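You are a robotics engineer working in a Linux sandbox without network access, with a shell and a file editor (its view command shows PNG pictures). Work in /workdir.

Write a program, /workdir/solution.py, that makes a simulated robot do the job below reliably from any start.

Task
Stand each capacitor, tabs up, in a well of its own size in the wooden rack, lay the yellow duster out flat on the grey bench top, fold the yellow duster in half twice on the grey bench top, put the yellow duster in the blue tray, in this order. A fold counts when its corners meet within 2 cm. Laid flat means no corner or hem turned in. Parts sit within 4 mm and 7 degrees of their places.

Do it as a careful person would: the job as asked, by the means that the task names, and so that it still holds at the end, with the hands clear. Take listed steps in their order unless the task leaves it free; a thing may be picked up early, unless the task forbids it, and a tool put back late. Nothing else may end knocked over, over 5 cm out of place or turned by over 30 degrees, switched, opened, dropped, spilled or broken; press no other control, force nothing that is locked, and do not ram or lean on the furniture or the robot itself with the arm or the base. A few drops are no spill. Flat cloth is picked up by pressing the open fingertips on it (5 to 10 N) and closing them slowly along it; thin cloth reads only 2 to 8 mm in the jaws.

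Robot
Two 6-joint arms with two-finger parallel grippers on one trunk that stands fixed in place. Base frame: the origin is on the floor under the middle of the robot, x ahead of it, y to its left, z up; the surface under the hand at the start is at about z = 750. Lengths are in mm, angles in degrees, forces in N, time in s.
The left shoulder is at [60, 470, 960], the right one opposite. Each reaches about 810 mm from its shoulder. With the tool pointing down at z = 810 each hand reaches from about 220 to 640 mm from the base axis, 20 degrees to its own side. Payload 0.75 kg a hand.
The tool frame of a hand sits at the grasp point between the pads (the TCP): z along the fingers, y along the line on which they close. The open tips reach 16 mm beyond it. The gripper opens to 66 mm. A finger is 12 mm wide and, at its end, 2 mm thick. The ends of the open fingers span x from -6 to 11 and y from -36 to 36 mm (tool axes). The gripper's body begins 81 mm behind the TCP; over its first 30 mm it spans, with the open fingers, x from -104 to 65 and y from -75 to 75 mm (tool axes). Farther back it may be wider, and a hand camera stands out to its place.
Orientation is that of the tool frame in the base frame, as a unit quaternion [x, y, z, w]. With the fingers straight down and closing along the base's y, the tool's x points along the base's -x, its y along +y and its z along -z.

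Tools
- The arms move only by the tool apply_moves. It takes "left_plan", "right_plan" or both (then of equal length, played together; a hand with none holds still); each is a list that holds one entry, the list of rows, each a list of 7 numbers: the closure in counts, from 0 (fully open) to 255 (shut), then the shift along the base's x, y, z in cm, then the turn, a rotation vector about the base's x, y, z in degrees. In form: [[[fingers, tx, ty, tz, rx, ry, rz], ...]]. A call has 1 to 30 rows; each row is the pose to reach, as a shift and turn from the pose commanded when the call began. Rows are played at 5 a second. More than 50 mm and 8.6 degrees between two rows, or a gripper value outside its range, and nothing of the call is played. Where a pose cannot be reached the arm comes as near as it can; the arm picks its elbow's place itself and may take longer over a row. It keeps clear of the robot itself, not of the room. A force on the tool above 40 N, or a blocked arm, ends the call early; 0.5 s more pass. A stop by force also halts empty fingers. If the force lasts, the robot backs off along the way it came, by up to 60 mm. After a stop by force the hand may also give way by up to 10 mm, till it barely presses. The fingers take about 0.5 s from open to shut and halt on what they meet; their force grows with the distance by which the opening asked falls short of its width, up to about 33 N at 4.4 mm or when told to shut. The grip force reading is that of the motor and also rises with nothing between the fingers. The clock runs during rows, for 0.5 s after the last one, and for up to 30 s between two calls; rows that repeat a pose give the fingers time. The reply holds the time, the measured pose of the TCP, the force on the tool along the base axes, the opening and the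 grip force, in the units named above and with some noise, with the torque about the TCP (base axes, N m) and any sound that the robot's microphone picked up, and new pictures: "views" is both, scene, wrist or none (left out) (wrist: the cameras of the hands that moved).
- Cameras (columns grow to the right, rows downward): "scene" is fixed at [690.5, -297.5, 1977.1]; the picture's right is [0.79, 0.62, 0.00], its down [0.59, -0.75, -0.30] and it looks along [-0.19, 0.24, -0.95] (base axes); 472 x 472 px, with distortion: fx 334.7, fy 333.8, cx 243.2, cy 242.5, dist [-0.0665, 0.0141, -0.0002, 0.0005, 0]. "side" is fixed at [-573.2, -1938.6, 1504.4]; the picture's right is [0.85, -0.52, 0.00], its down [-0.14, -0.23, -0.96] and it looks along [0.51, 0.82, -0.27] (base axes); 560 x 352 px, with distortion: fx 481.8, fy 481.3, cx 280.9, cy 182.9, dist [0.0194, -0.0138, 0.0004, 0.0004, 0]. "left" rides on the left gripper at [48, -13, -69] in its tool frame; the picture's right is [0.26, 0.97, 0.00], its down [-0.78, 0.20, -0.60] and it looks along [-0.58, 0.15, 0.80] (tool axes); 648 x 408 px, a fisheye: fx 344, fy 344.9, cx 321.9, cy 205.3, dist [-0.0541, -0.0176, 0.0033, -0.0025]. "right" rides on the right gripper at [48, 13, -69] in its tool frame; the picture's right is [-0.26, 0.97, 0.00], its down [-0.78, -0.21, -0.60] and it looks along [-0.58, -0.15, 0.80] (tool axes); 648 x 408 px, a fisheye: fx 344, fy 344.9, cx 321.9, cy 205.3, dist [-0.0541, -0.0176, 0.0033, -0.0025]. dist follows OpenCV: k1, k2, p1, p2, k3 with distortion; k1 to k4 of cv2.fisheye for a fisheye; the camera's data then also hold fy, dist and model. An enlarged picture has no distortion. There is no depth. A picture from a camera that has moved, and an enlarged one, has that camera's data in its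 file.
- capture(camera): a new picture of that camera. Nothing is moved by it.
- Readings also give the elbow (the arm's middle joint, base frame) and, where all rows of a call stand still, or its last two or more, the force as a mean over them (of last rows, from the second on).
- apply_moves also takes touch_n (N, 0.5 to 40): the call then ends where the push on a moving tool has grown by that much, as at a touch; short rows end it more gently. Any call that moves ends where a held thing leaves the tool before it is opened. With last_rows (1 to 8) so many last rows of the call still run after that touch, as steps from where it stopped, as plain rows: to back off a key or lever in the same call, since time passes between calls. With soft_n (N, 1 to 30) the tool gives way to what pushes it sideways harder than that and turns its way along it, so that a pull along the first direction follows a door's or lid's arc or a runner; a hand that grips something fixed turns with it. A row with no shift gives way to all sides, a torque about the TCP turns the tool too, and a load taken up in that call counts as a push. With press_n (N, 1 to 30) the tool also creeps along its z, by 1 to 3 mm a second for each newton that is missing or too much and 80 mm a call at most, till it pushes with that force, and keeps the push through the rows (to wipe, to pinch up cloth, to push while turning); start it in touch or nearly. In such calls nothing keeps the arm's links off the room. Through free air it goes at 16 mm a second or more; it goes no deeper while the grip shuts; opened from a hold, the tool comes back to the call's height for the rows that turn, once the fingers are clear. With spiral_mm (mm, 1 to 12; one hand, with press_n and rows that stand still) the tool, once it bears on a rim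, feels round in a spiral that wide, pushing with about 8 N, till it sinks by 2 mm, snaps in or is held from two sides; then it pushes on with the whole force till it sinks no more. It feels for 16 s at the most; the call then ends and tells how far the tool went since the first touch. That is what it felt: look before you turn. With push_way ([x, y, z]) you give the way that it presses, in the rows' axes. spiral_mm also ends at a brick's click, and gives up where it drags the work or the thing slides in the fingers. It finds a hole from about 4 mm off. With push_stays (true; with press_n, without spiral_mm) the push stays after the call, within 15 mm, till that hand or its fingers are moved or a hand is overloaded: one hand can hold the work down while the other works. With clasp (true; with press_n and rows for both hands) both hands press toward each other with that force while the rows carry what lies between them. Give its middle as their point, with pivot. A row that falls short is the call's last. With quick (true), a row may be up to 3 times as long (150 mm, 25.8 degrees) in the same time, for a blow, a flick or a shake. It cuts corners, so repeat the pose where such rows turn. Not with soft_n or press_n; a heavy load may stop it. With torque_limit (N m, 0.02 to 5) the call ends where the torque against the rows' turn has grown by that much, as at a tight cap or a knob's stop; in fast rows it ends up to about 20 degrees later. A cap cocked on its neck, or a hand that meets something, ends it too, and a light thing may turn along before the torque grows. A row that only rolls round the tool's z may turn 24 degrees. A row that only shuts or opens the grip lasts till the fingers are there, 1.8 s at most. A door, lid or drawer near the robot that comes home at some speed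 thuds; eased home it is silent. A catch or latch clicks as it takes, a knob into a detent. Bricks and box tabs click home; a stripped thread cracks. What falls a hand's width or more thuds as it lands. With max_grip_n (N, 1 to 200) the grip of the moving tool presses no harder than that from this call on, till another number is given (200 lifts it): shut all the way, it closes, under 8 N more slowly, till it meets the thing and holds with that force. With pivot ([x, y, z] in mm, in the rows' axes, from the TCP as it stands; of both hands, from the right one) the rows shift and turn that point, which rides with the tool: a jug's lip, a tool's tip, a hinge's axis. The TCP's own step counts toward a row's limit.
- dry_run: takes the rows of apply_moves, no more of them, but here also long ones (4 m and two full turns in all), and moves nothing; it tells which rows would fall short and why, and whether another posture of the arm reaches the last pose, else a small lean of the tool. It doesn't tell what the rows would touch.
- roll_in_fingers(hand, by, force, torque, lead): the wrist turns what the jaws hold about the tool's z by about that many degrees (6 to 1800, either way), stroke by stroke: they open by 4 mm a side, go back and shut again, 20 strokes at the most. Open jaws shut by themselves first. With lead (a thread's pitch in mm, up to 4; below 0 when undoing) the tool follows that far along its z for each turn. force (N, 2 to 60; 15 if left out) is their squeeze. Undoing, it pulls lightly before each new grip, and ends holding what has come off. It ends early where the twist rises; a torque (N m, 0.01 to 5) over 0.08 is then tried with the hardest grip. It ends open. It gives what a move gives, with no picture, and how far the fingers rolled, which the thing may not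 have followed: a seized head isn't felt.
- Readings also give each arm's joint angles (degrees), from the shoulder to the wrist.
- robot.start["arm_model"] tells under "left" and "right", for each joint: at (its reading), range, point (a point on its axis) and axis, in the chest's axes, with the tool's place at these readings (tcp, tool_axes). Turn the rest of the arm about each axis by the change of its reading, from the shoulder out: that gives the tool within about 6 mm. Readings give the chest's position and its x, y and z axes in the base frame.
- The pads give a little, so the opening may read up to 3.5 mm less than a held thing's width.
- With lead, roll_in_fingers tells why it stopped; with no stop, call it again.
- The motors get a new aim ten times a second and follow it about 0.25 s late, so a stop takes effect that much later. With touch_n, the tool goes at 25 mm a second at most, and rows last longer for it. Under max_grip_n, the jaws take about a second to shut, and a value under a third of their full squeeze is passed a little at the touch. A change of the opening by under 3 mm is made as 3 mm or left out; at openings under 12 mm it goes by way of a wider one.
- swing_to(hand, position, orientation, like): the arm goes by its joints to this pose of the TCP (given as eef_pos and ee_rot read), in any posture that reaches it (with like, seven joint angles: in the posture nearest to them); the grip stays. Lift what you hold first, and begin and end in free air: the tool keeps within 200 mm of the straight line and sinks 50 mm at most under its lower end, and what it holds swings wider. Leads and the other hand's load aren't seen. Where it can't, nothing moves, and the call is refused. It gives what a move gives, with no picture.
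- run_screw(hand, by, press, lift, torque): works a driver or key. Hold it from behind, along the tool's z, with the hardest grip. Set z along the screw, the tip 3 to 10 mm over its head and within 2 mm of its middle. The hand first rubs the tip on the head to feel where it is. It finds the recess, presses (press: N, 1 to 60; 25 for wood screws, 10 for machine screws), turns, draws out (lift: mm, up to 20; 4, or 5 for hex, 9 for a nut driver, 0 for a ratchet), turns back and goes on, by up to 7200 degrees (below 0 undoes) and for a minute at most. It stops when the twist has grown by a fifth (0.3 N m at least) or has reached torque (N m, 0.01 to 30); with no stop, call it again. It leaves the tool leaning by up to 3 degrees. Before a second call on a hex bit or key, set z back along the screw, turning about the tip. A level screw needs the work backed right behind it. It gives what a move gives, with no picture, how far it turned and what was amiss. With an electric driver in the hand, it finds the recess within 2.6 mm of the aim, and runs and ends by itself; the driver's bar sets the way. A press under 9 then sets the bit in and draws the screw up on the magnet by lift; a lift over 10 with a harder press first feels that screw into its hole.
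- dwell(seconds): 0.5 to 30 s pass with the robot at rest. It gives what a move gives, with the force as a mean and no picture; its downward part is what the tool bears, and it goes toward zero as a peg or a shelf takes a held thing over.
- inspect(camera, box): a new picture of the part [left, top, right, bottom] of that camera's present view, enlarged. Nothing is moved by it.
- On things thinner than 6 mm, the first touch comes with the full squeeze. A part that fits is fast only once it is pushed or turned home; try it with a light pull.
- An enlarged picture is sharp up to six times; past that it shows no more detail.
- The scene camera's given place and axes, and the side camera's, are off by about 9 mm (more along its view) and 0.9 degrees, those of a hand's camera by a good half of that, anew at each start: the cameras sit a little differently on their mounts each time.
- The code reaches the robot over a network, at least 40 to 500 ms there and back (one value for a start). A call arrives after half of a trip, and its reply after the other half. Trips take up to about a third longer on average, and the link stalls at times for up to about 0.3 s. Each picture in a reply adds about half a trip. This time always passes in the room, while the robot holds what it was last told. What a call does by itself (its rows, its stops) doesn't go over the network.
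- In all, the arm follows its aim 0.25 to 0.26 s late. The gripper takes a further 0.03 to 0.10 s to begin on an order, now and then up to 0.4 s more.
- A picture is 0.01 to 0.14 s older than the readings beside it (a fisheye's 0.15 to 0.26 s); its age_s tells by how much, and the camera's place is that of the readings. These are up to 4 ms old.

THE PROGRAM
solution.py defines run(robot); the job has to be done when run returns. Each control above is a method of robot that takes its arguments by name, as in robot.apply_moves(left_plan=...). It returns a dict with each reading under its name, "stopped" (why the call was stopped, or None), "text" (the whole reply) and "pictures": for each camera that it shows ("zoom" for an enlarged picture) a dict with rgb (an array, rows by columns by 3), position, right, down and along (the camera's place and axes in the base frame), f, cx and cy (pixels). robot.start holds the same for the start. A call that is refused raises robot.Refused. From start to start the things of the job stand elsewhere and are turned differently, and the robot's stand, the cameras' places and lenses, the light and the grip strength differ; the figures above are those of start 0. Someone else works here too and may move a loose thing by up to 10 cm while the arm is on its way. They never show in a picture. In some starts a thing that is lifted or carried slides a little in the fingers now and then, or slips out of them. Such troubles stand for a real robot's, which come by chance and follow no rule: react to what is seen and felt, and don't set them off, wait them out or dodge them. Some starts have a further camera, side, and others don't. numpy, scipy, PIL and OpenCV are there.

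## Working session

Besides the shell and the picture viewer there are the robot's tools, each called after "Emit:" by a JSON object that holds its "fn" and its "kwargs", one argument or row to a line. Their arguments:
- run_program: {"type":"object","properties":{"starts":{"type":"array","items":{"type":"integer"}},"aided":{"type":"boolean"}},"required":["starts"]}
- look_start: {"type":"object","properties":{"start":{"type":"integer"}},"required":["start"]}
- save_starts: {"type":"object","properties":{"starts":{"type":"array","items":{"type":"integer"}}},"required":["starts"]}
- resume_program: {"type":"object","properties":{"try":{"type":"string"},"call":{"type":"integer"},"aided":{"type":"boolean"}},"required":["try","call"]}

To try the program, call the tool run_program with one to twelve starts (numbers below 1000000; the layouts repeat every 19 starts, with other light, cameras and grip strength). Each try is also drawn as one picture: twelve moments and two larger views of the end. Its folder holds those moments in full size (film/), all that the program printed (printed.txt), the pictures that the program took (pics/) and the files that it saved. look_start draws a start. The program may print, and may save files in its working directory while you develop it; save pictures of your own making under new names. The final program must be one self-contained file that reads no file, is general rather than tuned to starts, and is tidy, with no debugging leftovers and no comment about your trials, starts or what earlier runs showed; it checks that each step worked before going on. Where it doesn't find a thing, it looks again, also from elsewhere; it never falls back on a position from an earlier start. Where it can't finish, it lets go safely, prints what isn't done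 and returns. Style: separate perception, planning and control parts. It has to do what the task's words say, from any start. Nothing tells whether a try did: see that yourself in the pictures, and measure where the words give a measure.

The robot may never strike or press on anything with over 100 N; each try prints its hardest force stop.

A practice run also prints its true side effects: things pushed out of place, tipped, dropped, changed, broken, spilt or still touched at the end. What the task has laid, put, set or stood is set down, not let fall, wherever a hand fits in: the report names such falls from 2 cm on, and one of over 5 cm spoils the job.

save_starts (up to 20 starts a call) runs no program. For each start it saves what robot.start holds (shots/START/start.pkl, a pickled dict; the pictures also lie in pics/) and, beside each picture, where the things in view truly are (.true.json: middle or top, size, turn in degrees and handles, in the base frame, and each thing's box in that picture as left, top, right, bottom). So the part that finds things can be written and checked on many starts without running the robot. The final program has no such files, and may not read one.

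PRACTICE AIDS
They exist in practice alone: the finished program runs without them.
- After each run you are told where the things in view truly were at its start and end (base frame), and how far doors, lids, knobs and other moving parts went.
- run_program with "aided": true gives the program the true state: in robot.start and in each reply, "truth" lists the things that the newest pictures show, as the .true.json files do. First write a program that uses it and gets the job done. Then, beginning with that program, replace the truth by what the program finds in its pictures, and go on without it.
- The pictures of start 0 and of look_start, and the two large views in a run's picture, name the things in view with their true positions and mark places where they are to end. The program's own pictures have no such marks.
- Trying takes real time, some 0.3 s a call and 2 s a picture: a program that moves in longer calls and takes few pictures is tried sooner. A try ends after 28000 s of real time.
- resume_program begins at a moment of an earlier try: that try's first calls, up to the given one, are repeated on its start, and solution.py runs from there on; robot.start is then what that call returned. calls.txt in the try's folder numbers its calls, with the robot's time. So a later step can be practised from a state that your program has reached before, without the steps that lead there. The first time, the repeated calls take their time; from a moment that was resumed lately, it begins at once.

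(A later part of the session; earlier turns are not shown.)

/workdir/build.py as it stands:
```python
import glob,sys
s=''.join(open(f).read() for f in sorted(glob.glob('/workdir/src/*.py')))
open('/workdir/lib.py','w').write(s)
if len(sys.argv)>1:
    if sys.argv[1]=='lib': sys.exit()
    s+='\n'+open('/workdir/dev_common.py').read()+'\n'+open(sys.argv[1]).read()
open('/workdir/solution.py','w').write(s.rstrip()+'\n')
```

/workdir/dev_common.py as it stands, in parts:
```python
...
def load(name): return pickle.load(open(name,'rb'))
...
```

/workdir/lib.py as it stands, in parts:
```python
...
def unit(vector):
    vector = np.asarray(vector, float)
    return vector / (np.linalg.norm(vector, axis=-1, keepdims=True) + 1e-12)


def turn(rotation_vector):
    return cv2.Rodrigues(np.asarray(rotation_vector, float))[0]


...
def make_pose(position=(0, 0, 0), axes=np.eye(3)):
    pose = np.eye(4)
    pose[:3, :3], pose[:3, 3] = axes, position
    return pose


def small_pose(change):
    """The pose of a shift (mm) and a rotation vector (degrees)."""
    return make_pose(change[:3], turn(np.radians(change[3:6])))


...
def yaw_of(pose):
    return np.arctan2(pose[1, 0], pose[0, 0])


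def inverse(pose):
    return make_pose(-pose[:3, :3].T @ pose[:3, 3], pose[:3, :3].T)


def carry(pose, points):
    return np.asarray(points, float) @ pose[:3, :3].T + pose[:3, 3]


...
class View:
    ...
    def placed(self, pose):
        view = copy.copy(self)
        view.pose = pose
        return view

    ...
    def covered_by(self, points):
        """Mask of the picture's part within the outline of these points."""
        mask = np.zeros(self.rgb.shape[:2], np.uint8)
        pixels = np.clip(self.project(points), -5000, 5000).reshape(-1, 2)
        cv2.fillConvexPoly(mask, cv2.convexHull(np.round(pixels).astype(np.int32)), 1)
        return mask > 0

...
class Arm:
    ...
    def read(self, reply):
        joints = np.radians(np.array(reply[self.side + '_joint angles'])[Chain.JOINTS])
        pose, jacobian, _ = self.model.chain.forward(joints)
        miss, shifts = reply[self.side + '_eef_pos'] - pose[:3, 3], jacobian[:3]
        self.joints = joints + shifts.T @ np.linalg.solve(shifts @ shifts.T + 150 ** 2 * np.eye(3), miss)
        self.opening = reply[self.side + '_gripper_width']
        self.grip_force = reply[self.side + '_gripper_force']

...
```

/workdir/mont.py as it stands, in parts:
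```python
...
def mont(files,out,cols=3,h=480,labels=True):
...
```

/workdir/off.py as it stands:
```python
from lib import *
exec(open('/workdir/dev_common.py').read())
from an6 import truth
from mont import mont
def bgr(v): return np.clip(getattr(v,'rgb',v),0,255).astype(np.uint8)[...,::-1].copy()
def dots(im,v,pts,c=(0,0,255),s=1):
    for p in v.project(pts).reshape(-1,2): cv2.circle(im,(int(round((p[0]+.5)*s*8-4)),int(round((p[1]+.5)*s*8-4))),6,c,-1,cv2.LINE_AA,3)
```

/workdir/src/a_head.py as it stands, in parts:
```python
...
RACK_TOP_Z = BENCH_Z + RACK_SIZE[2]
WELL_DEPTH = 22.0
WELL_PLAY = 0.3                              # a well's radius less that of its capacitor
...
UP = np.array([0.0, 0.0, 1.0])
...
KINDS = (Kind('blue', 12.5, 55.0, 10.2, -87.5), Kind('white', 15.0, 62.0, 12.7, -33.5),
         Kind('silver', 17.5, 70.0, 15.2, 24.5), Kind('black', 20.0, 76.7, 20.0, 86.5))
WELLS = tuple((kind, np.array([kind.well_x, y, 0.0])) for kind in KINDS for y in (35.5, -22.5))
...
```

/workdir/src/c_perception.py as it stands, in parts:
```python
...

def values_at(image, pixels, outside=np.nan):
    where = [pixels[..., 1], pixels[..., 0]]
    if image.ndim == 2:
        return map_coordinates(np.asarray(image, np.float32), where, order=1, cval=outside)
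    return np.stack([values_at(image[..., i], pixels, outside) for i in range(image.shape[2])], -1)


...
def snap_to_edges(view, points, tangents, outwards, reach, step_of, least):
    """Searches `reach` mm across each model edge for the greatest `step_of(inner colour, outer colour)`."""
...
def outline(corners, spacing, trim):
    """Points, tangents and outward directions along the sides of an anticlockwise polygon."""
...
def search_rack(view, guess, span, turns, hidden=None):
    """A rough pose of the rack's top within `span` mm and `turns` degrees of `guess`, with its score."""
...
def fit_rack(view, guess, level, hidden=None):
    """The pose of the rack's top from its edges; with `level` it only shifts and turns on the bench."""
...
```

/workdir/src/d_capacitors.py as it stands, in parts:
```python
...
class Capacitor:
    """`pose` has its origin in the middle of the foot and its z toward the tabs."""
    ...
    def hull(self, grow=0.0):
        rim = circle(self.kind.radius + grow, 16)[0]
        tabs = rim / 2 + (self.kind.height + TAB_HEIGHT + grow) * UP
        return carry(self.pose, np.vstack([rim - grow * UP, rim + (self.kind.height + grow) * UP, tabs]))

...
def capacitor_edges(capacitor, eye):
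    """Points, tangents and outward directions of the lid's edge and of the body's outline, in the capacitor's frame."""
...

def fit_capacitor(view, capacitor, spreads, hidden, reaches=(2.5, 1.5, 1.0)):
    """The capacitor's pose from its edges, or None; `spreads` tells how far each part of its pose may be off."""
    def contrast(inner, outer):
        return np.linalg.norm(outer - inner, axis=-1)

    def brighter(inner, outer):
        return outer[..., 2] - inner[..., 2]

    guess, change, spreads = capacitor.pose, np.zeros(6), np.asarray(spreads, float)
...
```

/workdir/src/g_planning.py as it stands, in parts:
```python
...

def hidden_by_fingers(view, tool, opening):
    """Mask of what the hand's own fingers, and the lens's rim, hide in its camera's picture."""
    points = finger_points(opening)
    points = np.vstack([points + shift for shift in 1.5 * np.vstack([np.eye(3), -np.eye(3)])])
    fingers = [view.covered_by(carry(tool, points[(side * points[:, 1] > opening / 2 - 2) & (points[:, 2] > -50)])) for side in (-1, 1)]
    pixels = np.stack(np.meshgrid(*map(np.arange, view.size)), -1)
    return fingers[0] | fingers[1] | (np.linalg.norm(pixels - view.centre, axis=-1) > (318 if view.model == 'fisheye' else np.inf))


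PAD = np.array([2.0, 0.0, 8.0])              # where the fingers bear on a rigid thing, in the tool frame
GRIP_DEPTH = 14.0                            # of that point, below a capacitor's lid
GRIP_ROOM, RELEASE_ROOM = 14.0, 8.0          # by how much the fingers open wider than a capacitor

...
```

View /workdir/v/a.png

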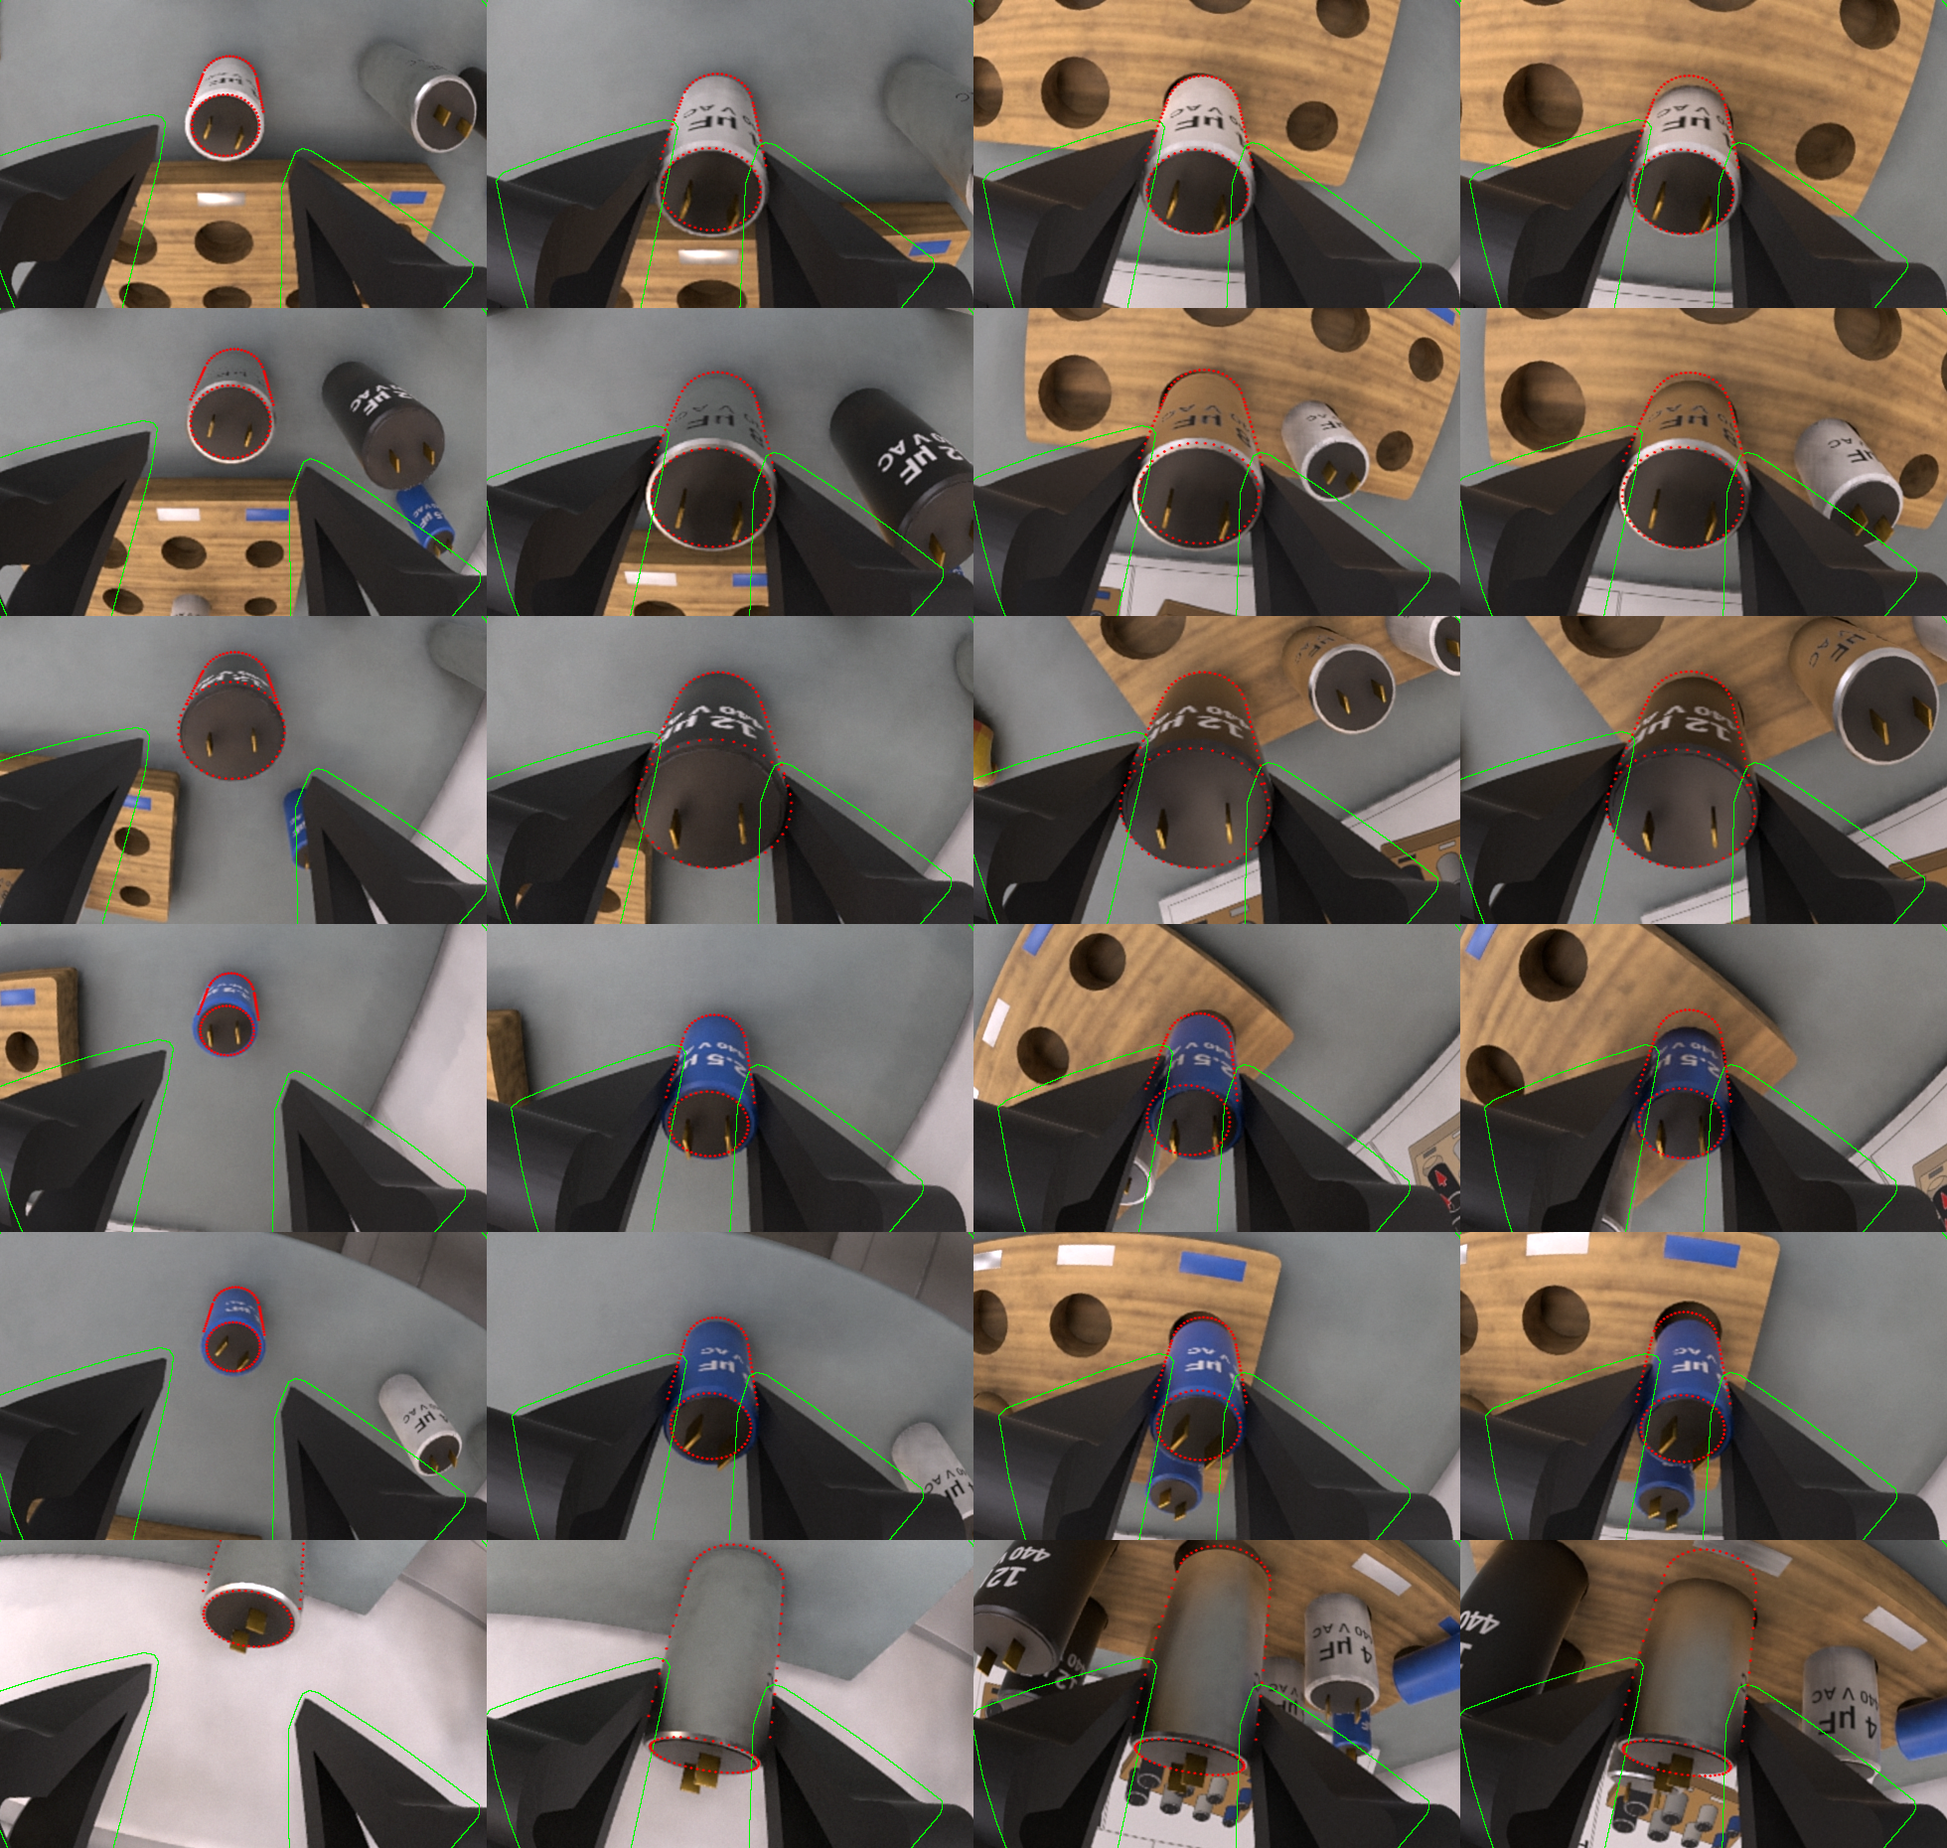

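```bash
cd /workdir; python3 - <<'EOF'
s=open('/workdir/src/a_head.py').read()
s=s.replace("WELL_DEPTH = 22.0","WELL_DEPTH = 20.0")
open('/workdir/src/a_head.py','w').write(s)
s=open('/workdir/src/d_capacitors.py').read()
a=s.index("def fit_capacitor")
s=s[:a]+'''def edge_steps(kind):
    """How the colour steps outward at the lid's edge and at the body's outline."""
    def levels(colours):
        return np.log(colours + 25)

    def contrast(inner, outer):
        return np.linalg.norm(levels(outer) - levels(inner), axis=-1)

    def bluer(inner, outer):
        return (levels(outer) - levels(inner)) @ (-1.0, 0.0, 1.0)

    def brighter(inner, outer):
        return (outer - inner)[..., 2] / 150

    return {'blue': bluer, 'black': contrast}.get(kind.name, brighter), contrast


def fit_capacitor(view, capacitor, pivot, spreads, hidden, start=np.zeros(6)):
    """The capacitor's pose from its edges, or None. `spreads` tells how far it may have shifted and turned at `pivot`."""
    seat, spreads = inverse(pivot) @ capacitor.pose, np.asarray(spreads, float)
    scale = view.focal[0] / np.linalg.norm(capacitor.lid - view.position)
    change = np.r_[start / spreads, 0.0]
    for reach in (2.0, 1.2, 0.8):
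        pose = pivot @ small_pose(change[:6] * spreads) @ seat
        models = capacitor_edges(Capacitor(capacitor.kind, pose), view.position)
        edges = [snap_to_edges(view, carry(pose, points), tangents @ pose[:3, :3].T, outwards @ pose[:3, :3].T, reach, step, least)
                 for (points, tangents, outwards), step, least in zip(models, edge_steps(capacitor.kind), (0.08, 0.15))]
        edges[1].found &= values_at(hidden, edges[1].pixels, 1) < 0.1
        if edges[0].found.sum() < 14:
            return None

        def misses(x):
            pose = pivot @ small_pose(x[:6] * spreads) @ seat
            lid, body = carry(pose, models[0][0] + 0.2 * x[6] * models[0][2]), carry(pose, models[1][0])
            return np.r_[np.r_[edges[0].misses(view, lid), edges[1].misses(view, body)] / (0.3 + 0.1 * scale), 3 * (x - np.r_[start / spreads, 0])]

        count = edges[0].found.sum() + edges[1].found.sum()
        fit = least_squares(lambda x: np.r_[softened(misses(x)[:count], 1.2 * reach), misses(x)[count:]], change)
        change = fit.x
    if np.sum(np.abs(misses(change)[:edges[0].found.sum()]) < 2.0) < 14:
        return None
    return pivot @ small_pose(change[:6] * spreads) @ seat
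'''
open('/workdir/src/d_capacitors.py','w').write(s)
s=open('/workdir/src/c_perception.py').read()
s=s.replace('''def values_at(''','''def softened(misses, scale):
    """Misses whose squares grow only slowly past `scale`, so that stray ones count little."""
    return np.sign(misses) * scale * np.sqrt(np.log1p((misses / scale) ** 2))


def values_at(''')
open('/workdir/src/c_perception.py','w').write(s)
s=open('/workdir/src/g_planning.py').read()
a=s.index("def hidden_by_fingers");b=s.index("PAD = ")
s=s[:a]+'''def hidden_by_fingers(view, tool, opening):
    """Mask of what the hand's own fingers, and the lens's rim, hide in its camera's picture."""
    pixels = np.stack(np.meshgrid(*map(np.arange, view.size)), -1)
    hidden = np.linalg.norm(pixels - view.centre, axis=-1) > (318 if view.model == 'fisheye' else np.inf)
    for side in (-1, 1):
        outline_of_finger = [(x, side * (opening / 2 + y), z) for z, xs, ys in ((17.5, (-5, 9), (-0.5, 4)), (-50, (-23, 27), (4, 34)))
                             for x in xs for y in ys]
        hidden |= view.covered_by(carry(tool, outline_of_finger))
    return hidden


'''+s[b:]
open('/workdir/src/g_planning.py','w').write(s)
EOF
python3 build.py lib; cat > an16.py <<'EOF'
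from off import *
D=load('runs/010_start0/views.pkl');K={k.name:k for k in KINDS};ims=[];used=[];placed=[]
for d in D: d[1].rgb=d[1].rgb.astype(np.float32)
for n in range(8):
    H,C,W,Dn,A=D[5*n:5*n+5];k=K[H[4]];w=next(i for i,(kk,_) in enumerate(WELLS) if kk is k and i not in used);used.append(w)
    hid=lambda d:hidden_by_fingers(d[1],d[2],d[3])
    c=Capacitor(k,make_pose(H[5][:3,3]));f=fit_capacitor(H[1],c,c.pose,(4,4,.5,.01,.01,.01),hid(H))
    held=inverse(C[2])@make_pose(f[:3,3]);y0=carry(held,(0,0,k.height-14))[1]
    h0=held.copy();h0[:3,:3]=turn(np.cross(held[:3,2],unit(held[:3,2]*(1,0,1))))@held[:3,:3];h0[1,3]=0
    fc=fit_capacitor(C[1],Capacitor(k,C[2]@h0),C[2]@make_pose(PAD),(1,.5,1,.7,1.5,.01),hid(C))
    fw=fit_capacitor(W[1],Capacitor(k,W[2]@h0),W[2]@make_pose(PAD),(1,.5,1,.7,1.5,.01),hid(W))
    placed.append(Capacitor(k,Dn[5]));hh=hid(Dn)
    for o in placed: hh|=Dn[1].covered_by(o.hull(2))
    g=search_rack(Dn[1],Dn[6],12,4,hh)[1];s=fit_rack(Dn[1],g,True,hh)
    well=carry(s.pose,WELLS[w][1]) if s else np.zeros(3)
    E=lambda h:((Dn[2]@h)[:3,3]-well+20*UP)@turn((0,0,yaw_of(Dn[2])+np.pi))
    print(k.name.ljust(6),s and s.support,'y0 %.1f'%y0,'raw',E(held),'centred',E(h0),'closed',None if fc is None else E(inverse(C[2])@fc),'well',None if fw is None else E(inverse(W[2])@fw))
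    for d,p in ((H,f),(W,fw)):
        if p is None: continue
        v=d[1];im=cv2.resize(bgr(v),None,fx=2,fy=2);im[cv2.morphologyEx(cv2.resize(hid(d).astype(np.uint8),None,fx=2,fy=2),cv2.MORPH_GRADIENT,np.ones((2,2)))>0]=(0,255,0)
        for pts,_,_ in capacitor_edges(Capacitor(k,p),v.position): dots(im,v,carry(p,pts),s=2)
        ims.append(im[:520,380:860])
mont(ims,'v/a.png',4,440)
EOF
python3 an16.py
```

```text
white  133 y0 0.2 raw [ 1.28 -0.2  -0.28] centred [ 1.28 -0.5  -0.28] closed [ 1.68 -0.49  0.8 ] well [ 1.52 -0.6   0.79]
silver 128 y0 0.2 raw [ 1.54 -0.5   0.29] centred [ 1.54 -0.79  0.29] closed [ 1.41 -0.6   0.79] well [ 1.41 -0.72  0.79]
black  None y0 0.8 raw [ 283.96  579.3   778.6 ] centred [ 283.96  578.74  778.6 ] closed [ 284.57  579.08  778.7 ] well [ 284.55  579.06  778.84]
blue   59 y0 0.0 raw [ 2.16  0.12 -0.44] centred [ 2.16  0.16 -0.44] closed [ 1.71  0.53 -0.11] well [ 1.41  0.28 -0.06]
black  109 y0 0.8 raw [ 2.22 -0.89  0.9 ] centred [ 2.22 -1.89  0.9 ] closed [ 2.87 -1.3   0.16] well [ 2.87 -1.35  0.26]
blue   90 y0 0.2 raw [  6.3    2.36  19.13] centred [  6.3    2.2   19.12] closed [  7.71   2.61  19.68] well [  7.3    2.37  19.8 ]
white  None y0 0.4 raw [ 528.11  375.98  778.  ] centred [ 528.11  375.65  778.  ] closed [ 528.06  375.96  778.7 ] well [ 527.93  375.93  778.71]
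silver None y0 0.4 raw [ 583.37  213.83  779.22] centred [ 583.37  213.41  779.22] closed [ 583.91  213.7   779.41] well [ 584.2   213.77  779.26]
```

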